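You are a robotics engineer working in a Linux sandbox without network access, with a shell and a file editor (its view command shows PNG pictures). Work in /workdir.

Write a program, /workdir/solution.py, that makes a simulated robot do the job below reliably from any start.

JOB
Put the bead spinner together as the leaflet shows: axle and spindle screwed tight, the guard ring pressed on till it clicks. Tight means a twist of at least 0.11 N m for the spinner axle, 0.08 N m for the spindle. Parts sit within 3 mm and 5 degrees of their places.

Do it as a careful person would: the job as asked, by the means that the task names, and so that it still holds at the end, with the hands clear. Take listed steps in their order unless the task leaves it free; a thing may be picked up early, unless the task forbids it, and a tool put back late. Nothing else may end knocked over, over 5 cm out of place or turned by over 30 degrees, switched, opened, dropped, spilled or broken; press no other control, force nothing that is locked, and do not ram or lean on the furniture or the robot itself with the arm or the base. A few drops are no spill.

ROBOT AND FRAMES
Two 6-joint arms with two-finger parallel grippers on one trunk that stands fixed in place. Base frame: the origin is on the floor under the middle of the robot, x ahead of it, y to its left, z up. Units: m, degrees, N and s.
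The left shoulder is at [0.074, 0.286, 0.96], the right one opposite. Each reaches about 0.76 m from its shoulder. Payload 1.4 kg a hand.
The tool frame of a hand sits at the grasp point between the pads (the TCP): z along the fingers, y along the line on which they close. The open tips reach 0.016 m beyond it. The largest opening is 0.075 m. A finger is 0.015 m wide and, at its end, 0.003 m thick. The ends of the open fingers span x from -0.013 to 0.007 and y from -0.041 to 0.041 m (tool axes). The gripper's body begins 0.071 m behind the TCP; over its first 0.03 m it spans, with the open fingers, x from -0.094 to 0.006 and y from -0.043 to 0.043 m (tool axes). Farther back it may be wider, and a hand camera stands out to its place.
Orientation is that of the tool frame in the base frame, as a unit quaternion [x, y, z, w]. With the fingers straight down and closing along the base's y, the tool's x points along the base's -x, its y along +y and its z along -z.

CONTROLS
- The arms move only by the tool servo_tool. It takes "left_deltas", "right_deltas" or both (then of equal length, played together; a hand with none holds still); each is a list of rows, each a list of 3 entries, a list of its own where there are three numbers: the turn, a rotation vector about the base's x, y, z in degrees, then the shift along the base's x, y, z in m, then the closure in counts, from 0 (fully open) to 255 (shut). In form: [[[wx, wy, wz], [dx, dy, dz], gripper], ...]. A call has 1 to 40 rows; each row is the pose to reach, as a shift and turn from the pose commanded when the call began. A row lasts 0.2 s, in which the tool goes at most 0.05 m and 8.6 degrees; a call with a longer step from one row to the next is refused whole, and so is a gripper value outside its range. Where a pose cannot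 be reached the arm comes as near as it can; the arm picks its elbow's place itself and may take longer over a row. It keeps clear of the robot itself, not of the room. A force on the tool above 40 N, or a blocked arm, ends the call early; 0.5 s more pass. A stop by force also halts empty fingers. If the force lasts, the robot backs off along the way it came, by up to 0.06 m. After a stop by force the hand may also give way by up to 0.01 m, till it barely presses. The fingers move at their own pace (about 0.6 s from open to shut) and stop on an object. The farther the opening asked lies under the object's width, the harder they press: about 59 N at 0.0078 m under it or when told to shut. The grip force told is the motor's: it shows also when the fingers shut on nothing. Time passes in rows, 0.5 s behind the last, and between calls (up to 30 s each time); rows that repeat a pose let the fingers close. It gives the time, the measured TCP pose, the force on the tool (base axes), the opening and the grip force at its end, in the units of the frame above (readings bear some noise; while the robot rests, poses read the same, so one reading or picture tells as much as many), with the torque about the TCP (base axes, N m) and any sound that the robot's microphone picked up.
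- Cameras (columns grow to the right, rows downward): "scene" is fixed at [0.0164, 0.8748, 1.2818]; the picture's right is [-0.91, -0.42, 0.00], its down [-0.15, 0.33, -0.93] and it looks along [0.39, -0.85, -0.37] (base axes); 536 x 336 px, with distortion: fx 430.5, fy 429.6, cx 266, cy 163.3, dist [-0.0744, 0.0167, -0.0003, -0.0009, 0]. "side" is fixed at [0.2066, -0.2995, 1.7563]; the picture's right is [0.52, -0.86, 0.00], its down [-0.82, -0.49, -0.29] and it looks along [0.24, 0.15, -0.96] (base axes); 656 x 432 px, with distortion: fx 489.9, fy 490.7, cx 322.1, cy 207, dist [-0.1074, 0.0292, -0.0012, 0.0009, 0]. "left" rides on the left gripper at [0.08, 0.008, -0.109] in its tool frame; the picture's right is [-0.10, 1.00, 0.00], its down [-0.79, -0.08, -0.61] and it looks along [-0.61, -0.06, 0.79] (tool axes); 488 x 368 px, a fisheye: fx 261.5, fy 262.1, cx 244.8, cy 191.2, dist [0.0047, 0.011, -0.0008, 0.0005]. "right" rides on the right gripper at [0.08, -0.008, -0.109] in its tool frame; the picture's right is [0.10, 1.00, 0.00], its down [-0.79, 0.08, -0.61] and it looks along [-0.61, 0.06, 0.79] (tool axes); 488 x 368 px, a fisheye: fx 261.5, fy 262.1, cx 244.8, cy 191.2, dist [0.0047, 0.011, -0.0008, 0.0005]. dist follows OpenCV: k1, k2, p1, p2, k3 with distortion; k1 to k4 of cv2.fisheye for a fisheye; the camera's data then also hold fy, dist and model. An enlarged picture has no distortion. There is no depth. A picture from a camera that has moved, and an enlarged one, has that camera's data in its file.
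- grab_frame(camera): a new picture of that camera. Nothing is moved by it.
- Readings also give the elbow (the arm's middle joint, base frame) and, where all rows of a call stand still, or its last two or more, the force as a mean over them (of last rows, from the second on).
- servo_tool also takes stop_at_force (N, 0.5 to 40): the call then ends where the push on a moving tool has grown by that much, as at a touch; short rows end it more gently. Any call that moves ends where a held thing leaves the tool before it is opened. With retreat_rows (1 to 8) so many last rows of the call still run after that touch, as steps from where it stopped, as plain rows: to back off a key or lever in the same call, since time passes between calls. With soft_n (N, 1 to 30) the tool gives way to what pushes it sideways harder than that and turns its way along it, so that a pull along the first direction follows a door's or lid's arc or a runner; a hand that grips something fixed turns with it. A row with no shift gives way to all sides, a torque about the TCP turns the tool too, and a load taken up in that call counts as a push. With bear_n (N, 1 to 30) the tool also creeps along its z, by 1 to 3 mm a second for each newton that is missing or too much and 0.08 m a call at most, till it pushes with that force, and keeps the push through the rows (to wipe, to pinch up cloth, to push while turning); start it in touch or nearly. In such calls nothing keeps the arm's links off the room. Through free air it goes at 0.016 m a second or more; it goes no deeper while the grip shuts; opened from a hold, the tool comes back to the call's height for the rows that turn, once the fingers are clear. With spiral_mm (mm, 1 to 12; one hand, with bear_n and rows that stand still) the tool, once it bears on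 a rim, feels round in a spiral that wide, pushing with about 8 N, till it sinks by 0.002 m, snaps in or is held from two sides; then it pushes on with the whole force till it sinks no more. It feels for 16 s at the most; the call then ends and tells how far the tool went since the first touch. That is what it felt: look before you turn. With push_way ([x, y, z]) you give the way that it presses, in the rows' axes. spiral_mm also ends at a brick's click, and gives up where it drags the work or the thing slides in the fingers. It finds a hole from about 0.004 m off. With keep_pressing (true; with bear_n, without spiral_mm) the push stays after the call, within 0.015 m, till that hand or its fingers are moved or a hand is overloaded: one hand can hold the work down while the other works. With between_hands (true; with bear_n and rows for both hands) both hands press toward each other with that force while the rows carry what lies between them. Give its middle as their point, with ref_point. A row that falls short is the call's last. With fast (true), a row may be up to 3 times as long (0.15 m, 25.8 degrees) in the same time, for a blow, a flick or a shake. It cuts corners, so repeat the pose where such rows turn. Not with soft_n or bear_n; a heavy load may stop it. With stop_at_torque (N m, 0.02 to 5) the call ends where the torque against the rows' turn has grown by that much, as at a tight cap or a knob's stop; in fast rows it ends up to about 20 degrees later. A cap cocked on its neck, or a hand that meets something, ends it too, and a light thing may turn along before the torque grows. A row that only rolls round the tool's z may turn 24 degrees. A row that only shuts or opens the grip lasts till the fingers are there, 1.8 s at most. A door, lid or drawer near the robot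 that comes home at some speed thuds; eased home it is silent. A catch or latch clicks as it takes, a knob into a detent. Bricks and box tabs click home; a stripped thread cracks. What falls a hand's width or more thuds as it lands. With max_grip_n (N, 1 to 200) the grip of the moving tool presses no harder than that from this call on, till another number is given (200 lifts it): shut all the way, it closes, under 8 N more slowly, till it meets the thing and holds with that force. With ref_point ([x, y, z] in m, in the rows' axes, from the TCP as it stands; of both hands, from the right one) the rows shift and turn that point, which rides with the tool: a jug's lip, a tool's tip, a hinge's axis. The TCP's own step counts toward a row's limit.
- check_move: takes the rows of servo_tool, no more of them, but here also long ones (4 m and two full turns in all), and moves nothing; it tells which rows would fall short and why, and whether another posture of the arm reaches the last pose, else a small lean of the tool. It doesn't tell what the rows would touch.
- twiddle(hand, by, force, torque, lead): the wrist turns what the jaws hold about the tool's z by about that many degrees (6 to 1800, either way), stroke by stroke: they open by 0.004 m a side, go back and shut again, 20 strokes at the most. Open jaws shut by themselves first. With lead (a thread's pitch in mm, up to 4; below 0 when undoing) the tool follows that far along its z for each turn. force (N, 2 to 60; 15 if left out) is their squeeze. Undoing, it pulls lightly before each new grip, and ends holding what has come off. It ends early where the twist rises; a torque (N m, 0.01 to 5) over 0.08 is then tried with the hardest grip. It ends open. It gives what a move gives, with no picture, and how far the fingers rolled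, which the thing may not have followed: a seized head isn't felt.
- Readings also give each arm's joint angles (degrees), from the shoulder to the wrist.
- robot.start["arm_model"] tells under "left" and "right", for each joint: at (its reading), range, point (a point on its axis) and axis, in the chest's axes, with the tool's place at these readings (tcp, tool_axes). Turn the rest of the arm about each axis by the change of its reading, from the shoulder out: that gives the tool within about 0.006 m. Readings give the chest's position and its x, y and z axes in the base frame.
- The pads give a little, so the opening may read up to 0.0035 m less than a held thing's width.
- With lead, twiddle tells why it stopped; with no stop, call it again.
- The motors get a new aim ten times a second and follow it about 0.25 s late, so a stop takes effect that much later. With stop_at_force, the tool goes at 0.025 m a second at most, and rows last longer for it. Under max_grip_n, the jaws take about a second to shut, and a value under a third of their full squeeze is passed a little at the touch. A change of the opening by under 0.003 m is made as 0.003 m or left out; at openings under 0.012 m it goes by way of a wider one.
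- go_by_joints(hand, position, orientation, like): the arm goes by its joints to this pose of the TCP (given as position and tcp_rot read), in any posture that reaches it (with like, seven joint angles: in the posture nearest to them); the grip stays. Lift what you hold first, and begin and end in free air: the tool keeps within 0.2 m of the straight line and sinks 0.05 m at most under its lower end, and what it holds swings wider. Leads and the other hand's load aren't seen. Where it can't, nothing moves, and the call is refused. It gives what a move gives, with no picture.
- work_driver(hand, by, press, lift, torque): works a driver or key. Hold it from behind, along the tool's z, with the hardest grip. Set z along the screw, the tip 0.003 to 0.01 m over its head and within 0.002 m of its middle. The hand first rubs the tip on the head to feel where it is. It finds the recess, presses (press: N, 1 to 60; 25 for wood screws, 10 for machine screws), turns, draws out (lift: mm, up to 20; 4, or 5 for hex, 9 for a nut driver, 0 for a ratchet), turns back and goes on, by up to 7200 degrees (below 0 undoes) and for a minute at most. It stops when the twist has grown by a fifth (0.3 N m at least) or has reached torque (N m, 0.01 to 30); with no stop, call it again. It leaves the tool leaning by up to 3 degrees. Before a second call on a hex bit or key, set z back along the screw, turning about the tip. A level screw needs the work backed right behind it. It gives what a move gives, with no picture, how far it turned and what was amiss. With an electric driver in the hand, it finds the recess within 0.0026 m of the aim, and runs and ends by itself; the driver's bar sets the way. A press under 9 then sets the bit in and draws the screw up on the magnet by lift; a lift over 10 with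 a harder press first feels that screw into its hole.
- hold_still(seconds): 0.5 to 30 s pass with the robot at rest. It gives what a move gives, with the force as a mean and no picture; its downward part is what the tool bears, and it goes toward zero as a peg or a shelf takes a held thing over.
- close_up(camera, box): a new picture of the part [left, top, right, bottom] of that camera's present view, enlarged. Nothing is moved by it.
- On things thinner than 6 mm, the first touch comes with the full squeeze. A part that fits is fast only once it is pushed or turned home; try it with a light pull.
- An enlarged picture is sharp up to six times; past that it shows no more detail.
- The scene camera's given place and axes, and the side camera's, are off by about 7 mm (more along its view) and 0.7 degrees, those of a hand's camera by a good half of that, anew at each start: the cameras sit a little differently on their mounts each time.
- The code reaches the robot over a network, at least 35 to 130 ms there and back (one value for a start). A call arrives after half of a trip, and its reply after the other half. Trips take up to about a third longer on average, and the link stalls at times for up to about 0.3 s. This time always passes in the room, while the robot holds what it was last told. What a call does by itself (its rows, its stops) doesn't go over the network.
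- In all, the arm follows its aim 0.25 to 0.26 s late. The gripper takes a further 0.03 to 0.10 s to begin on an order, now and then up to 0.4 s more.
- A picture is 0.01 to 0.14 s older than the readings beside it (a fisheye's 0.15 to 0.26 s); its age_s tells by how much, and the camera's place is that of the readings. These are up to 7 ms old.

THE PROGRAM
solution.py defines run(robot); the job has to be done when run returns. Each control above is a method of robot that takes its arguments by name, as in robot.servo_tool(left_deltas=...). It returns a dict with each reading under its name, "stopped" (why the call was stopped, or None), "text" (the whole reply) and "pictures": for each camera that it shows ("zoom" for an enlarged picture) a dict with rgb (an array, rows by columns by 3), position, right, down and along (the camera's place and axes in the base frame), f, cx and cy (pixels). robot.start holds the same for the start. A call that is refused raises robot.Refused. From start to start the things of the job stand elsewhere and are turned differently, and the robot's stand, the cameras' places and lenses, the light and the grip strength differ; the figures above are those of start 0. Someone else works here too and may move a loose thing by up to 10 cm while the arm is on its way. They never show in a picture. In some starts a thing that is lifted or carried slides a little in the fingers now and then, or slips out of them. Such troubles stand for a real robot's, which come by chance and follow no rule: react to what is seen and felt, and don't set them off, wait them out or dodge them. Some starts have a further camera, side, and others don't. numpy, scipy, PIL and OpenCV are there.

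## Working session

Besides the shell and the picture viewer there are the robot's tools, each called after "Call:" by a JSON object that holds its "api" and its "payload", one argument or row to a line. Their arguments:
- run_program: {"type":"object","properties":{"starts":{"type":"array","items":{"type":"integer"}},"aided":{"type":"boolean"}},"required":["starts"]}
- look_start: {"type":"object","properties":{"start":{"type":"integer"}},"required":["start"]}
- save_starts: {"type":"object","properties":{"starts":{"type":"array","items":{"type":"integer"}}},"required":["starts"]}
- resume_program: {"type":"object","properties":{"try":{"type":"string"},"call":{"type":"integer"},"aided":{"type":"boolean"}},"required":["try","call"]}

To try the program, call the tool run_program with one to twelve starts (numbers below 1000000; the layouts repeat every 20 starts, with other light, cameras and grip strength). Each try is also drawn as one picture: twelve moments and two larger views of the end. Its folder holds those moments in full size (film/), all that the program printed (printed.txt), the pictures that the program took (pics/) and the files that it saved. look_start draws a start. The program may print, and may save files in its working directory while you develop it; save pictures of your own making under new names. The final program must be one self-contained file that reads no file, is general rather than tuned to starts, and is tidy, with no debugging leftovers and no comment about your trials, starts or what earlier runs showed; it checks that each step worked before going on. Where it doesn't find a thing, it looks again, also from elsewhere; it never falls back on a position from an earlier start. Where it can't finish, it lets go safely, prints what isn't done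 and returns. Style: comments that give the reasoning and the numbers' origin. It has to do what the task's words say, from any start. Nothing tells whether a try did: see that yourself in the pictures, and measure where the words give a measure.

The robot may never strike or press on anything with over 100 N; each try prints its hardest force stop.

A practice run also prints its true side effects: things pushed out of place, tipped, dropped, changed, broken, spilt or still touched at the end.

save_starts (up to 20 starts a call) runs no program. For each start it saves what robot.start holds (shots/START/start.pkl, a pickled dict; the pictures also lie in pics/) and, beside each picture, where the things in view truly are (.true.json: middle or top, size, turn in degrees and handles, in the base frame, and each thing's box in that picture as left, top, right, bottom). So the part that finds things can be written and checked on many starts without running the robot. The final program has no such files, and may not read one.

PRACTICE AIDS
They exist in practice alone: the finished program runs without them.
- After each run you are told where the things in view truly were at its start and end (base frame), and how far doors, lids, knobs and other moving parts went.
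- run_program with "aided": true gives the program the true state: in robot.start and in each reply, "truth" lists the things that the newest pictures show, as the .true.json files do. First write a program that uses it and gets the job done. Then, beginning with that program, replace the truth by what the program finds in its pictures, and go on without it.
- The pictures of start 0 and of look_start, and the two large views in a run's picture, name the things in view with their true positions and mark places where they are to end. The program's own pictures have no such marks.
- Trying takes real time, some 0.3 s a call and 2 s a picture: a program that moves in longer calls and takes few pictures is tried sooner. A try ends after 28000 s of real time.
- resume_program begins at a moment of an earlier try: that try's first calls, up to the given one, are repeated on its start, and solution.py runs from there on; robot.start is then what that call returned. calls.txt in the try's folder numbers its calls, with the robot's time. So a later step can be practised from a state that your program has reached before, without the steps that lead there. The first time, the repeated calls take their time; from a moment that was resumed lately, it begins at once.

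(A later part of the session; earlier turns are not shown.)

Call:
{"api": "run_program", "payload": {
  "starts": [180,181,182,183,184,185,186,187,188,189,190,191],
  "aided": true
}}

```text
start 180: the program ran to its end; ended at 627 s after 278 calls; force stops 0; side effects: none; picture: runs/058_start180/film.png
truly, at the start (base frame, m): spinner foot middle [0.55, -0.082, 0.75], turned -90.0 degrees; ball bearing middle [0.482, -0.247, 0.768], turned 85.0 degrees; ball bearing middle [0.398, -0.24, 0.768], turned 85.0 degrees; spacer sleeve middle [0.44, -0.244, 0.773], turned 85.0 degrees; spinner bowl middle [0.546, 0.103, 0.77], turned 86.0 degrees; beading needle middle [0.569, -0.257, 0.796], turned 105.0 degrees; spinner axle middle [0.556, -0.364, 0.753], turned 120.0 degrees; guard ring middle [0.397, 0.102, 0.752], turned 81.0 degrees; spindle middle [0.393, -0.148, 0.75], turned 144.0 degrees; brake cheek middle [0.458, -0.545, 0.774], turned -87.0 degrees; seed bead dish middle [0.433, -0.67, 0.753], turned 90.0 degrees; brake cheek middle [0.458, -0.465, 0.774], turned -93.0 degrees; plain cheek middle [0.528, -0.545, 0.771], turned -94.0 degrees; plain cheek middle [0.528, -0.465, 0.771], turned -86.0 degrees; warp spool middle [0.433, -0.87, 0.758], turned 90.0 degrees; coil bridge middle [0.603, -0.535, 0.779], turned -3.0 degrees
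truly, at the end (base frame, m): spinner foot middle [0.545, -0.072, 0.75], turned -96.0 degrees; ball bearing middle [0.481, -0.247, 0.768], turned 85.0 degrees; ball bearing middle [0.502, -0.177, 0.743], turned -61.0 degrees; spacer sleeve middle [0.439, -0.244, 0.773], turned 85.0 degrees; spinner bowl middle [0.546, 0.103, 0.77], turned 86.0 degrees; beading needle middle [0.568, -0.257, 0.796], turned 105.0 degrees; spinner axle middle [0.548, -0.049, 0.779], turned -180.0 degrees; guard ring middle [0.397, 0.102, 0.752], turned 81.0 degrees; spindle middle [0.393, -0.148, 0.75], turned 144.0 degrees; brake cheek middle [0.458, -0.465, 0.774], turned -93.0 degrees; brake cheek middle [0.458, -0.545, 0.774], turned -87.0 degrees; plain cheek middle [0.528, -0.465, 0.771], turned -86.0 degrees; peg block middle [0.487, -0.248, 0.755], turned -95.0 degrees; plain cheek middle [0.528, -0.545, 0.771], turned -94.0 degrees; seed bead dish middle [0.433, -0.67, 0.753], turned 90.0 degrees; coil bridge middle [0.603, -0.425, 0.779], turned 3.0 degrees
Trouble: the hand has no room to put the axle in
Trouble: the hand has no room to put the axle in
Trouble: test drop
Trouble: no arm has room at the first bearing
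Trouble: no arm has room at the first bearing
Trouble: no arm has room at the first bearing
Trouble: no arm has room at the first bearing
Trouble: no arm has room at the first bearing
Trouble: no arm has room at the first bearing
Trouble: no arm has room at the first bearing
FAILED slide the first bearing on

start 181: the program ran to its end; ended at 746 s after 369 calls; force stops 0; side effects: none; picture: runs/058_start181/film.png
truly, at the start (base frame, m): spinner foot middle [0.51, -0.037, 0.75], turned -86.0 degrees; ball bearing middle [0.461, -0.223, 0.768], turned 81.0 degrees; ball bearing middle [0.378, -0.21, 0.768], turned 81.0 degrees; spacer sleeve middle [0.419, -0.216, 0.773], turned 81.0 degrees; spinner bowl middle [0.519, 0.178, 0.77], turned 93.0 degrees; beading needle middle [0.547, -0.238, 0.796], turned 101.0 degrees; spinner axle middle [0.395, 0.003, 0.753], turned 45.0 degrees; guard ring middle [0.392, 0.118, 0.752], turned 91.0 degrees; spindle middle [0.367, -0.086, 0.75], turned -90.0 degrees; peg block middle [0.467, -0.224, 0.755], turned -99.0 degrees; brake cheek middle [0.408, -0.415, 0.774], turned -93.0 degrees; plain cheek middle [0.478, -0.415, 0.771], turned -86.0 degrees; coil bridge middle [0.553, -0.375, 0.779], turned 3.0 degrees; brake cheek middle [0.408, -0.495, 0.774], turned -87.0 degrees; leaflet middle [0.696, -0.055, 0.873], turned -89.0 degrees; plain cheek middle [0.478, -0.495, 0.771], turned -94.0 degrees
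truly, at the end (base frame, m): spinner foot middle [0.51, -0.037, 0.75], turned -86.0 degrees; ball bearing middle [0.461, -0.223, 0.768], turned 81.0 degrees; ball bearing middle [0.378, -0.21, 0.768], turned 81.0 degrees; spacer sleeve middle [0.419, -0.216, 0.773], turned 81.0 degrees; spinner bowl middle [0.519, 0.178, 0.77], turned 93.0 degrees; beading needle middle [0.547, -0.238, 0.796], turned 101.0 degrees; spinner axle middle [0.368, -0.138, 0.767], turned -88.0 degrees; guard ring middle [0.392, 0.118, 0.752], turned 91.0 degrees; spindle middle [0.367, -0.086, 0.75], turned -91.0 degrees; brake cheek middle [0.408, -0.415, 0.774], turned -93.0 degrees; brake cheek middle [0.408, -0.495, 0.774], turned -87.0 degrees; plain cheek middle [0.478, -0.415, 0.771], turned -86.0 degrees; plain cheek middle [0.478, -0.495, 0.771], turned -94.0 degrees; seed bead dish middle [0.383, -0.62, 0.753], turned 90.0 degrees; peg block middle [0.467, -0.224, 0.755], turned -99.0 degrees; coil bridge middle [0.553, -0.375, 0.779], turned 3.0 degrees
Trouble: stopped in row 6 (right hand): the held thing left the tool; the commanded pose is now the measured one
Trouble: the axle is not where it should be
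Trouble: the left arm fell short
Trouble: the axle is not where it should be
Trouble: the axle is not where it should be
Trouble: the axle does not go in
Trouble: the axle is not where it should be
Trouble: the axle is not where it should be
Trouble: the axle is not where it should be
FAILED screw the axle in

start 182: the program ran to its end; ended at 1428 s after 662 calls; force stops 0; side effects: none; picture: runs/058_start182/film.png
truly, at the start (base frame, m): spinner foot middle [0.369, -0.037, 0.75], turned -72.0 degrees; ball bearing middle [0.358, -0.206, 0.768], turned 94.0 degrees; ball bearing middle [0.274, -0.211, 0.768], turned 94.0 degrees; spacer sleeve middle [0.316, -0.209, 0.773], turned 94.0 degrees; spinner bowl middle [0.431, 0.178, 0.77], turned 86.0 degrees; beading needle middle [0.445, -0.203, 0.796], turned 114.0 degrees; spinner axle middle [0.324, -0.274, 0.753], turned 11.0 degrees; guard ring middle [0.287, 0.155, 0.752], turned 90.0 degrees; spindle middle [0.237, -0.042, 0.75], turned 90.0 degrees; peg block middle [0.364, -0.206, 0.755], turned -86.0 degrees; coil bridge middle [0.453, -0.375, 0.779], turned 3.0 degrees; plain cheek middle [0.378, -0.415, 0.771], turned -86.0 degrees; brake cheek middle [0.308, -0.415, 0.774], turned -93.0 degrees; plain cheek middle [0.378, -0.495, 0.771], turned -94.0 degrees; coil bridge middle [0.453, -0.485, 0.779], turned -3.0 degrees; brake cheek middle [0.308, -0.495, 0.774], turned -87.0 degrees
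truly, at the end (base frame, m): spinner foot middle [0.368, -0.038, 0.75], turned -73.0 degrees; ball bearing middle [0.361, -0.016, 0.8], turned 74.0 degrees; ball bearing middle [0.361, -0.016, 0.778], turned -138.0 degrees; spacer sleeve middle [0.361, -0.016, 0.789], turned -73.0 degrees; spinner bowl middle [0.361, -0.016, 0.803], turned 83.0 degrees; beading needle middle [0.445, -0.203, 0.796], turned 114.0 degrees; spinner axle middle [0.361, -0.016, 0.779], turned 174.0 degrees; guard ring middle [0.345, 0.037, 0.792], turned 94.0 degrees; spindle middle [0.264, -0.118, 0.75], turned 14.0 degrees; brake cheek middle [0.308, -0.415, 0.774], turned -93.0 degrees; brake cheek middle [0.308, -0.495, 0.774], turned -87.0 degrees; plain cheek middle [0.378, -0.415, 0.771], turned -86.0 degrees; plain cheek middle [0.378, -0.495, 0.771], turned -94.0 degrees; coil bridge middle [0.453, -0.375, 0.779], turned 3.0 degrees; coil bridge middle [0.453, -0.485, 0.779], turned -3.0 degrees; seed bead dish middle [0.283, -0.62, 0.753], turned 90.0 degrees
Trouble: test drop
Trouble: no arm has room at the sleeve
Trouble: no arm has room at the sleeve
Trouble: the left hand has met something
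Trouble: test drop
Trouble: the guard ring is not to be seen
Trouble: the guard ring is not to be seen
Trouble: the guard ring is not to be seen
Trouble: the guard ring is not to be seen
Trouble: the guard ring is not to be seen
Trouble: the guard ring is not to be seen
Trouble: the guard ring is not to be seen
FAILED press the guard ring on

start 183: the program ran to its end; ended at 1215 s after 559 calls; force stops 0; side effects: none; picture: runs/058_start183/film.png
truly, at the start (base frame, m): spinner foot middle [0.446, -0.145, 0.75], turned -85.0 degrees; ball bearing middle [0.412, -0.28, 0.768], turned 90.0 degrees; ball bearing middle [0.328, -0.28, 0.768], turned 90.0 degrees; spacer sleeve middle [0.37, -0.28, 0.773], turned 90.0 degrees; spinner bowl middle [0.483, 0.038, 0.77], turned 89.0 degrees; beading needle middle [0.499, -0.282, 0.796], turned 110.0 degrees; spinner axle middle [0.291, -0.169, 0.753], turned -137.0 degrees; guard ring middle [0.339, 0.061, 0.752], turned 100.0 degrees; spindle middle [0.367, -0.385, 0.75], turned -109.0 degrees; peg block middle [0.418, -0.28, 0.755], turned -90.0 degrees; brake cheek middle [0.358, -0.515, 0.774], turned -93.0 degrees; plain cheek middle [0.428, -0.515, 0.771], turned -86.0 degrees; coil bridge middle [0.503, -0.475, 0.779], turned 3.0 degrees; brake cheek middle [0.358, -0.595, 0.774], turned -87.0 degrees; plain cheek middle [0.428, -0.595, 0.771], turned -94.0 degrees; coil bridge middle [0.503, -0.585, 0.779], turned -3.0 degrees
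truly, at the end (base frame, m): spinner foot middle [0.442, -0.142, 0.75], turned -88.0 degrees; ball bearing middle [0.443, -0.154, 0.764], turned 116.0 degrees; ball bearing middle [0.441, -0.12, 0.778], turned 150.0 degrees; spacer sleeve middle [0.441, -0.119, 0.789], turned 163.0 degrees; spinner bowl middle [0.483, 0.038, 0.77], turned 89.0 degrees; beading needle middle [0.499, -0.283, 0.796], turned 110.0 degrees; spinner axle middle [0.441, -0.119, 0.779], turned -159.0 degrees; guard ring middle [0.339, 0.061, 0.752], turned 100.0 degrees; spindle middle [0.367, -0.385, 0.75], turned -109.0 degrees; brake cheek middle [0.358, -0.515, 0.774], turned -93.0 degrees; brake cheek middle [0.358, -0.595, 0.774], turned -87.0 degrees; plain cheek middle [0.428, -0.515, 0.771], turned -86.0 degrees; peg block middle [0.418, -0.28, 0.755], turned -90.0 degrees; plain cheek middle [0.428, -0.595, 0.771], turned -94.0 degrees; coil bridge middle [0.503, -0.475, 0.779], turned 3.0 degrees; coil bridge middle [0.503, -0.585, 0.779], turned -3.0 degrees
Trouble: stopped in row 6 (right hand): the held thing left the tool; the commanded pose is now the measured one
Trouble: test drop
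Trouble: test drop
Trouble: the second bearing is not to be seen
Trouble: the second bearing is not to be seen
Trouble: the second bearing is not to be seen
Trouble: the second bearing is not to be seen
Trouble: the second bearing is not to be seen
Trouble: the second bearing is not to be seen
Trouble: the second bearing is not to be seen
FAILED slide the second bearing on

start 184: the program ran to its end; ended at 926 s after 378 calls; force stops 0; side effects: none; picture: runs/058_start184/film.png
truly, at the start (base frame, m): spinner foot middle [0.536, -0.102, 0.75], turned -92.0 degrees; ball bearing middle [0.512, -0.23, 0.768], turned 90.0 degrees; ball bearing middle [0.428, -0.23, 0.768], turned 90.0 degrees; spacer sleeve middle [0.47, -0.23, 0.773], turned 90.0 degrees; spinner bowl middle [0.567, 0.113, 0.77], turned 92.0 degrees; beading needle middle [0.599, -0.232, 0.796], turned 110.0 degrees; spinner axle middle [0.484, -0.325, 0.753], turned -15.0 degrees; guard ring middle [0.441, 0.07, 0.752], turned 86.0 degrees; spindle middle [0.388, -0.294, 0.75], turned 162.0 degrees; peg block middle [0.518, -0.23, 0.755], turned -90.0 degrees; brake cheek middle [0.458, -0.465, 0.774], turned -93.0 degrees; plain cheek middle [0.528, -0.465, 0.771], turned -86.0 degrees; brake cheek middle [0.458, -0.545, 0.774], turned -87.0 degrees; coil bridge middle [0.603, -0.425, 0.779], turned 3.0 degrees; plain cheek middle [0.528, -0.545, 0.771], turned -94.0 degrees
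truly, at the end (base frame, m): spinner foot middle [0.532, -0.102, 0.75], turned -98.0 degrees; ball bearing middle [0.512, -0.23, 0.768], turned 90.0 degrees; ball bearing middle [0.511, -0.134, 0.764], turned 119.0 degrees; spacer sleeve middle [0.47, -0.23, 0.773], turned 90.0 degrees; spinner bowl middle [0.567, 0.113, 0.77], turned 92.0 degrees; beading needle middle [0.599, -0.232, 0.796], turned 110.0 degrees; spinner axle middle [0.535, -0.079, 0.779], turned -53.0 degrees; guard ring middle [0.441, 0.07, 0.752], turned 86.0 degrees; spindle middle [0.388, -0.292, 0.75], turned 105.0 degrees; brake cheek middle [0.458, -0.465, 0.774], turned -93.0 degrees; brake cheek middle [0.458, -0.545, 0.774], turned -87.0 degrees; plain cheek middle [0.528, -0.465, 0.771], turned -86.0 degrees; plain cheek middle [0.528, -0.545, 0.771], turned -94.0 degrees; seed bead dish middle [0.433, -0.67, 0.753], turned 90.0 degrees; peg block middle [0.518, -0.23, 0.755], turned -90.0 degrees; coil bridge middle [0.603, -0.425, 0.779], turned 3.0 degrees
Trouble: the axle is not where it should be
Trouble: test drop
Trouble: the first bearing is not to be seen
Trouble: the left arm fell short
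Trouble: the left arm fell short
Trouble: the first bearing is not to be seen
Trouble: the first bearing is not to be seen
Trouble: the first bearing is not to be seen
Trouble: the first bearing is not to be seen
FAILED slide the first bearing on

start 185: the program ran to its end; ended at 777 s after 240 calls; force stops 0; side effects: none; picture: runs/058_start185/film.png
truly, at the start (base frame, m): spinner foot middle [0.514, -0.072, 0.75], turned -90.0 degrees; ball bearing middle [0.456, -0.271, 0.768], turned 95.0 degrees; ball bearing middle [0.372, -0.279, 0.768], turned 95.0 degrees; spacer sleeve middle [0.414, -0.275, 0.773], turned 95.0 degrees; spinner bowl middle [0.514, 0.104, 0.77], turned 89.0 degrees; beading needle middle [0.543, -0.266, 0.796], turned 115.0 degrees; spinner axle middle [0.422, -0.192, 0.753], turned 69.0 degrees; guard ring middle [0.365, -0.006, 0.752], turned 52.0 degrees; spindle middle [0.336, -0.152, 0.75], turned 118.0 degrees; peg block middle [0.462, -0.271, 0.755], turned -85.0 degrees; brake cheek middle [0.408, -0.465, 0.774], turned -93.0 degrees; plain cheek middle [0.478, -0.465, 0.771], turned -86.0 degrees; coil bridge middle [0.553, -0.425, 0.779], turned 3.0 degrees; brake cheek middle [0.408, -0.545, 0.774], turned -87.0 degrees; plain cheek middle [0.478, -0.545, 0.771], turned -94.0 degrees; coil bridge middle [0.553, -0.535, 0.779], turned -3.0 degrees
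truly, at the end (base frame, m): spinner foot middle [0.509, -0.065, 0.75], turned -92.0 degrees; ball bearing middle [0.456, -0.271, 0.768], turned 95.0 degrees; ball bearing middle [0.4, -0.261, 0.761], turned 100.0 degrees; spacer sleeve middle [0.414, -0.275, 0.773], turned 95.0 degrees; spinner bowl middle [0.514, 0.104, 0.77], turned 89.0 degrees; beading needle middle [0.543, -0.266, 0.796], turned 115.0 degrees; spinner axle middle [0.509, -0.042, 0.779], turned -164.0 degrees; guard ring middle [0.365, -0.006, 0.752], turned 52.0 degrees; spindle middle [0.336, -0.152, 0.75], turned 118.0 degrees; brake cheek middle [0.408, -0.465, 0.774], turned -93.0 degrees; brake cheek middle [0.408, -0.545, 0.774], turned -87.0 degrees; plain cheek middle [0.478, -0.465, 0.771], turned -86.0 degrees; plain cheek middle [0.478, -0.545, 0.771], turned -94.0 degrees; peg block middle [0.462, -0.271, 0.755], turned -85.0 degrees; seed bead dish middle [0.383, -0.67, 0.753], turned 90.0 degrees; coil bridge middle [0.553, -0.425, 0.779], turned 3.0 degrees
Trouble: test drop
Trouble: no arm has room at the first bearing
Trouble: no arm has room at the first bearing
Trouble: no arm has room at the first bearing
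Trouble: no arm has room at the first bearing
Trouble: no arm has room at the first bearing
Trouble: no arm has room at the first bearing
Trouble: no arm has room at the first bearing
FAILED slide the first bearing on

start 186: the program ran to its end; ended at 1008 s after 410 calls; force stops 0; side effects: none; picture: runs/058_start186/film.png
truly, at the start (base frame, m): spinner foot middle [0.404, -0.105, 0.75], turned -87.0 degrees; ball bearing middle [0.363, -0.273, 0.768], turned 89.0 degrees; ball bearing middle [0.279, -0.271, 0.768], turned 89.0 degrees; spacer sleeve middle [0.321, -0.272, 0.773], turned 89.0 degrees; spinner bowl middle [0.357, 0.07, 0.77], turned 99.0 degrees; beading needle middle [0.45, -0.276, 0.796], turned 109.0 degrees; spinner axle middle [0.283, -0.22, 0.75], turned 40.0 degrees; guard ring middle [0.268, -0.085, 0.752], turned 91.0 degrees; spindle middle [0.418, -0.387, 0.75], turned -169.0 degrees; peg block middle [0.369, -0.273, 0.755], turned -91.0 degrees; brake cheek middle [0.308, -0.515, 0.774], turned -93.0 degrees; plain cheek middle [0.378, -0.515, 0.771], turned -86.0 degrees; coil bridge middle [0.453, -0.475, 0.779], turned 3.0 degrees; brake cheek middle [0.308, -0.595, 0.774], turned -87.0 degrees; leaflet middle [0.598, -0.137, 0.873], turned -89.0 degrees; plain cheek middle [0.378, -0.595, 0.771], turned -94.0 degrees
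truly, at the end (base frame, m): spinner foot middle [0.402, -0.104, 0.75], turned -88.0 degrees; ball bearing middle [0.363, -0.273, 0.768], turned 89.0 degrees; ball bearing middle [0.39, -0.103, 0.764], turned 39.0 degrees; spacer sleeve middle [0.321, -0.272, 0.773], turned 89.0 degrees; spinner bowl middle [0.357, 0.07, 0.77], turned 99.0 degrees; beading needle middle [0.45, -0.276, 0.796], turned 109.0 degrees; spinner axle middle [0.401, -0.081, 0.779], turned 47.0 degrees; guard ring middle [0.268, -0.085, 0.752], turned 91.0 degrees; spindle middle [0.418, -0.387, 0.75], turned -169.0 degrees; brake cheek middle [0.308, -0.515, 0.774], turned -93.0 degrees; plain cheek middle [0.378, -0.515, 0.771], turned -86.0 degrees; brake cheek middle [0.308, -0.595, 0.774], turned -87.0 degrees; peg block middle [0.369, -0.273, 0.755], turned -91.0 degrees; plain cheek middle [0.378, -0.595, 0.771], turned -94.0 degrees; coil bridge middle [0.453, -0.475, 0.779], turned 3.0 degrees; coil bridge middle [0.453, -0.585, 0.779], turned -3.0 degrees
Trouble: test drop
Trouble: the first bearing is not to be seen
Trouble: the first bearing is not to be seen
Trouble: the first bearing is not to be seen
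Trouble: the first bearing is not to be seen
Trouble: the first bearing is not to be seen
Trouble: the first bearing is not to be seen
Trouble: the first bearing is not to be seen
FAILED slide the first bearing on

start 187: the program ran to its end; ended at 1577 s after 646 calls; force stops 0; side effects: none; picture: runs/058_start187/film.png
truly, at the start (base frame, m): spinner foot middle [0.512, 0.093, 0.75], turned 95.0 degrees; ball bearing middle [0.437, -0.064, 0.768], turned 84.0 degrees; ball bearing middle [0.354, -0.054, 0.768], turned 84.0 degrees; spacer sleeve middle [0.395, -0.059, 0.773], turned 84.0 degrees; spinner bowl middle [0.518, 0.249, 0.77], turned 91.0 degrees; beading needle middle [0.524, -0.076, 0.796], turned 104.0 degrees; spinner axle middle [0.373, -0.147, 0.753], turned 137.0 degrees; guard ring middle [0.372, 0.268, 0.752], turned -113.0 degrees; spindle middle [0.365, 0.063, 0.75], turned 177.0 degrees; peg block middle [0.443, -0.064, 0.755], turned -96.0 degrees; brake cheek middle [0.408, -0.315, 0.774], turned -93.0 degrees; plain cheek middle [0.478, -0.315, 0.771], turned -86.0 degrees; coil bridge middle [0.553, -0.275, 0.779], turned 3.0 degrees; brake cheek middle [0.408, -0.395, 0.774], turned -87.0 degrees; plain cheek middle [0.478, -0.395, 0.771], turned -94.0 degrees; leaflet middle [0.699, 0.071, 0.873], turned -90.0 degrees
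truly, at the end (base frame, m): spinner foot middle [0.513, 0.096, 0.75], turned 92.0 degrees; ball bearing middle [0.514, 0.073, 0.801], turned 94.0 degrees; ball bearing middle [0.514, 0.073, 0.778], turned 153.0 degrees; spacer sleeve middle [0.514, 0.072, 0.789], turned 75.0 degrees; spinner bowl middle [0.525, 0.198, 0.783], turned 92.0 degrees; beading needle middle [0.524, -0.076, 0.796], turned 103.0 degrees; spinner axle middle [0.514, 0.073, 0.779], turned 116.0 degrees; guard ring middle [0.372, 0.268, 0.752], turned -113.0 degrees; spindle middle [0.365, 0.063, 0.75], turned 177.0 degrees; brake cheek middle [0.408, -0.395, 0.774], turned -87.0 degrees; brake cheek middle [0.408, -0.315, 0.774], turned -93.0 degrees; seed bead dish middle [0.383, -0.52, 0.753], turned 90.0 degrees; plain cheek middle [0.478, -0.395, 0.771], turned -94.0 degrees; plain cheek middle [0.478, -0.315, 0.771], turned -86.0 degrees; coil bridge middle [0.553, -0.385, 0.779], turned -3.0 degrees; warp spool middle [0.383, -0.72, 0.758], turned 90.0 degrees
Trouble: the axle is not where it should be
Trouble: the left hand has met something
Trouble: test drop
Trouble: no arm has room at the first bearing
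Trouble: no arm has room at the first bearing
Trouble: no arm has room at the first bearing
Trouble: no arm has room at the first bearing
Trouble: no arm has room at the first bearing
Trouble: no arm has room at the second bearing
Trouble: no arm has room at the second bearing
Trouble: test drop
Trouble: the bowl is not to be seen
Trouble: the bowl is not to be seen
Trouble: the bowl is not to be seen
Trouble: the bowl is not to be seen
Trouble: the bowl is not to be seen
Trouble: the bowl is not to be seen
Trouble: the bowl is not to be seen
FAILED set the bowl on

start 188: the program ran to its end; ended at 811 s after 277 calls; force stops 0; side effects: none; picture: runs/058_start188/film.png
truly, at the start (base frame, m): spinner foot middle [0.562, 0.007, 0.75], turned -93.0 degrees; ball bearing middle [0.511, -0.12, 0.768], turned 91.0 degrees; ball bearing middle [0.427, -0.121, 0.768], turned 91.0 degrees; spacer sleeve middle [0.469, -0.12, 0.773], turned 91.0 degrees; spinner bowl middle [0.577, 0.226, 0.77], turned 88.0 degrees; beading needle middle [0.599, -0.121, 0.796], turned 111.0 degrees; spinner axle middle [0.516, -0.21, 0.753], turned -39.0 degrees; guard ring middle [0.45, 0.169, 0.752], turned 89.0 degrees; spindle middle [0.428, 0.061, 0.75], turned 167.0 degrees; brake cheek middle [0.458, -0.445, 0.774], turned -87.0 degrees; brake cheek middle [0.458, -0.365, 0.774], turned -93.0 degrees; seed bead dish middle [0.433, -0.57, 0.753], turned 90.0 degrees; plain cheek middle [0.528, -0.445, 0.771], turned -94.0 degrees; plain cheek middle [0.528, -0.365, 0.771], turned -86.0 degrees; coil bridge middle [0.603, -0.435, 0.779], turned -3.0 degrees; coil bridge middle [0.603, -0.325, 0.779], turned 3.0 degrees
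truly, at the end (base frame, m): spinner foot middle [0.559, 0.008, 0.75], turned -93.0 degrees; ball bearing middle [0.511, -0.119, 0.768], turned 90.0 degrees; ball bearing middle [0.56, 0.031, 0.778], turned 118.0 degrees; spacer sleeve middle [0.521, -0.002, 0.768], turned -42.0 degrees; spinner bowl middle [0.577, 0.226, 0.77], turned 88.0 degrees; beading needle middle [0.598, -0.121, 0.796], turned 110.0 degrees; spinner axle middle [0.56, 0.031, 0.779], turned -114.0 degrees; guard ring middle [0.45, 0.169, 0.752], turned 89.0 degrees; spindle middle [0.428, 0.061, 0.75], turned 167.0 degrees; brake cheek middle [0.458, -0.445, 0.774], turned -87.0 degrees; brake cheek middle [0.458, -0.365, 0.774], turned -93.0 degrees; seed bead dish middle [0.433, -0.57, 0.753], turned 90.0 degrees; plain cheek middle [0.528, -0.445, 0.771], turned -94.0 degrees; plain cheek middle [0.528, -0.365, 0.771], turned -86.0 degrees; coil bridge middle [0.603, -0.435, 0.779], turned -3.0 degrees; coil bridge middle [0.603, -0.325, 0.779], turned 3.0 degrees
Trouble: test drop
Trouble: no arm has room at the sleeve
Trouble: no arm has room at the sleeve
Trouble: no arm has room at the sleeve
Trouble: no arm has room at the sleeve
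Trouble: no arm has room at the sleeve
Trouble: no arm has room at the sleeve
Trouble: no arm has room at the sleeve
FAILED slide the sleeve on

start 189: the program ran to its end; ended at 661 s after 210 calls; force stops 0; side effects: none; picture: runs/058_start189/film.png
truly, at the start (base frame, m): spinner foot middle [0.49, 0.054, 0.75], turned -90.0 degrees; ball bearing middle [0.462, -0.08, 0.768], turned 90.0 degrees; ball bearing middle [0.378, -0.08, 0.768], turned 90.0 degrees; spacer sleeve middle [0.42, -0.08, 0.773], turned 90.0 degrees; spinner bowl middle [0.508, 0.263, 0.77], turned 80.0 degrees; beading needle middle [0.549, -0.082, 0.796], turned 110.0 degrees; spinner axle middle [0.404, -0.172, 0.753], turned -36.0 degrees; guard ring middle [0.365, 0.217, 0.752], turned -173.0 degrees; spindle middle [0.381, -0.004, 0.75], turned -123.0 degrees; brake cheek middle [0.408, -0.395, 0.774], turned -87.0 degrees; seed bead dish middle [0.383, -0.52, 0.753], turned 90.0 degrees; brake cheek middle [0.408, -0.315, 0.774], turned -93.0 degrees; plain cheek middle [0.478, -0.395, 0.771], turned -94.0 degrees; peg block middle [0.468, -0.08, 0.755], turned -90.0 degrees; plain cheek middle [0.478, -0.315, 0.771], turned -86.0 degrees; coil bridge middle [0.553, -0.385, 0.779], turned -3.0 degrees
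truly, at the end (base frame, m): spinner foot middle [0.486, 0.063, 0.75], turned -96.0 degrees; ball bearing middle [0.462, -0.08, 0.768], turned 90.0 degrees; ball bearing middle [0.407, -0.045, 0.743], turned -91.0 degrees; spacer sleeve middle [0.42, -0.08, 0.773], turned 90.0 degrees; spinner bowl middle [0.508, 0.263, 0.77], turned 80.0 degrees; beading needle middle [0.549, -0.082, 0.796], turned 110.0 degrees; spinner axle middle [0.488, 0.086, 0.779], turned -84.0 degrees; guard ring middle [0.365, 0.217, 0.752], turned -173.0 degrees; spindle middle [0.381, -0.003, 0.75], turned -123.0 degrees; brake cheek middle [0.408, -0.395, 0.774], turned -87.0 degrees; brake cheek middle [0.408, -0.315, 0.774], turned -93.0 degrees; seed bead dish middle [0.383, -0.52, 0.753], turned 90.0 degrees; plain cheek middle [0.478, -0.395, 0.771], turned -94.0 degrees; plain cheek middle [0.478, -0.315, 0.771], turned -86.0 degrees; coil bridge middle [0.553, -0.385, 0.779], turned -3.0 degrees; warp spool middle [0.383, -0.72, 0.758], turned 90.0 degrees
Trouble: test drop
Trouble: no arm has room at the first bearing
Trouble: no arm has room at the first bearing
Trouble: no arm has room at the first bearing
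Trouble: no arm has room at the first bearing
Trouble: no arm has room at the first bearing
Trouble: no arm has room at the first bearing
Trouble: no arm has room at the first bearing
FAILED slide the first bearing on

start 190: the program ran to its end; ended at 1049 s after 466 calls; force stops 0; side effects: none; picture: runs/058_start190/film.png
truly, at the start (base frame, m): spinner foot middle [0.464, -0.097, 0.75], turned -87.0 degrees; ball bearing middle [0.388, -0.274, 0.768], turned 91.0 degrees; ball bearing middle [0.304, -0.276, 0.768], turned 91.0 degrees; spacer sleeve middle [0.346, -0.275, 0.773], turned 91.0 degrees; spinner bowl middle [0.459, 0.086, 0.77], turned 88.0 degrees; beading needle middle [0.476, -0.275, 0.796], turned 111.0 degrees; spinner axle middle [0.335, -0.083, 0.753], turned -11.0 degrees; guard ring middle [0.331, 0.064, 0.752], turned -84.0 degrees; spindle middle [0.296, -0.159, 0.75], turned -178.0 degrees; peg block middle [0.394, -0.274, 0.755], turned -89.0 degrees; brake cheek middle [0.358, -0.465, 0.774], turned -93.0 degrees; plain cheek middle [0.428, -0.465, 0.771], turned -86.0 degrees; coil bridge middle [0.503, -0.425, 0.779], turned 3.0 degrees; brake cheek middle [0.358, -0.545, 0.774], turned -87.0 degrees; plain cheek middle [0.428, -0.545, 0.771], turned -94.0 degrees; coil bridge middle [0.503, -0.535, 0.779], turned -3.0 degrees
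truly, at the end (base frame, m): spinner foot middle [0.46, -0.09, 0.75], turned -88.0 degrees; ball bearing middle [0.446, -0.16, 0.764], turned 135.0 degrees; ball bearing middle [0.459, -0.068, 0.778], turned -157.0 degrees; spacer sleeve middle [0.459, -0.067, 0.789], turned 133.0 degrees; spinner bowl middle [0.459, 0.086, 0.77], turned 88.0 degrees; beading needle middle [0.476, -0.275, 0.796], turned 111.0 degrees; spinner axle middle [0.459, -0.068, 0.779], turned 177.0 degrees; guard ring middle [0.331, 0.064, 0.752], turned -84.0 degrees; spindle middle [0.296, -0.159, 0.75], turned -178.0 degrees; brake cheek middle [0.358, -0.465, 0.774], turned -93.0 degrees; brake cheek middle [0.358, -0.545, 0.774], turned -87.0 degrees; plain cheek middle [0.428, -0.465, 0.771], turned -86.0 degrees; plain cheek middle [0.428, -0.545, 0.771], turned -94.0 degrees; peg block middle [0.394, -0.274, 0.755], turned -89.0 degrees; coil bridge middle [0.503, -0.425, 0.779], turned 3.0 degrees; seed bead dish middle [0.333, -0.67, 0.753], turned 90.0 degrees
Trouble: test drop
Trouble: the second bearing is not to be seen
Trouble: the second bearing is not to be seen
Trouble: the second bearing is not to be seen
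Trouble: the second bearing is not to be seen
Trouble: the second bearing is not to be seen
Trouble: the second bearing is not to be seen
Trouble: the second bearing is not to be seen
FAILED slide the second bearing on

start 191: the program ran to its end; ended at 1253 s after 577 calls; force stops 0; side effects: sp spindle on the floor; picture: runs/058_start191/film.png
truly, at the start (base frame, m): spinner foot middle [0.417, -0.059, 0.75], turned -83.0 degrees; ball bearing middle [0.333, -0.209, 0.768], turned 93.0 degrees; ball bearing middle [0.249, -0.213, 0.768], turned 93.0 degrees; spacer sleeve middle [0.291, -0.211, 0.773], turned 93.0 degrees; spinner bowl middle [0.419, 0.128, 0.77], turned -89.0 degrees; beading needle middle [0.42, -0.207, 0.796], turned 113.0 degrees; spinner axle middle [0.277, -0.007, 0.753], turned -166.0 degrees; guard ring middle [0.291, 0.118, 0.752], turned 84.0 degrees; spindle middle [0.292, -0.095, 0.75], turned 106.0 degrees; peg block middle [0.339, -0.208, 0.755], turned -87.0 degrees; coil bridge middle [0.453, -0.425, 0.779], turned 3.0 degrees; brake cheek middle [0.308, -0.465, 0.774], turned -93.0 degrees; plain cheek middle [0.378, -0.465, 0.771], turned -86.0 degrees; leaflet middle [0.597, -0.07, 0.873], turned -90.0 degrees; brake cheek middle [0.308, -0.545, 0.774], turned -87.0 degrees; plain cheek middle [0.378, -0.545, 0.771], turned -94.0 degrees
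truly, at the end (base frame, m): spinner foot middle [0.41, -0.057, 0.75], turned -83.0 degrees; ball bearing middle [0.408, -0.034, 0.8], turned 112.0 degrees; ball bearing middle [0.408, -0.034, 0.778], turned -150.0 degrees; spacer sleeve middle [0.408, -0.034, 0.789], turned 150.0 degrees; spinner bowl middle [0.407, -0.035, 0.803], turned -143.0 degrees; beading needle middle [0.42, -0.207, 0.796], turned 113.0 degrees; spinner axle middle [0.407, -0.034, 0.779], turned 178.0 degrees; guard ring middle [0.407, -0.035, 0.814], turned 32.0 degrees; spindle middle [0.321, -0.132, 0.01], turned 122.0 degrees; brake cheek middle [0.308, -0.465, 0.774], turned -93.0 degrees; brake cheek middle [0.308, -0.545, 0.774], turned -87.0 degrees; plain cheek middle [0.378, -0.465, 0.771], turned -86.0 degrees; plain cheek middle [0.378, -0.545, 0.771], turned -94.0 degrees; coil bridge middle [0.453, -0.425, 0.779], turned 3.0 degrees; peg block middle [0.339, -0.208, 0.755], turned -87.0 degrees; coil bridge middle [0.453, -0.535, 0.779], turned -3.0 degrees
Trouble: no arm has room at the second bearing
Trouble: no arm has room at the second bearing
Trouble: test drop
Trouble: test drop
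Trouble: test drop
Trouble: the spindle is not where it should be
Trouble: the spindle is not where it should be
Trouble: the spindle is not where it should be
Trouble: no arm has room at the spindle
Trouble: the spindle is not where it should be
Trouble: the spindle is not where it should be
Trouble: no arm has room at the spindle
FAILED screw the spindle on
```

```bash
cd /workdir; ls; wc -l src/*; cat lg.sh; ls runs | tail -15
```

```text
dev
ed.py
lg.sh
mk.sh
mont.py
ov.sh
pics
runs
shots
show.py
sm.py
solution.py
src
src_old1
src_old2
src_old3
src_old4
src_old5
st_bowl.pkl
st_bowlhover.pkl
st_collar.pkl
st_holding.pkl
st_hover.pkl
st_hover22.pkl
st_hover29.pkl
st_hover45.pkl
st_in.pkl
st_on22.pkl
st_on29.pkl
st_on45.pkl
st_open.pkl
st_pinched.pkl
st_prepress.pkl
st_pressed.pkl
st_ring.pkl
st_seated.pkl
st_sgrip.pkl
st_shover.pkl
st_speck0.pkl
st_stack.pkl
st_t0.pkl
st_t1.pkl
st_t2.pkl
start0
tr.py
v
   176 src/a_geometry.py
   375 src/b_vision.py
    50 src/c_parts.py
   317 src/d_hands.py
   172 src/e_finding.py
   188 src/f_bench.py
   468 src/g_handling.py
   341 src/h_job.py
  2087 total
#!/bin/bash
# lg.sh RUN_startS [pattern] : log without pictures
grep -v "SAID stops so far: [0-9]*$" /workdir/runs/$1/log.txt | grep -E "${2:-.}" | cut -c1-${3:-200}
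057_start176
057_start178
057_start179
058_start180
058_start181
058_start182
058_start183
058_start184
058_start185
058_start186
058_start187
058_start188
058_start189
058_start190
058_start191
```

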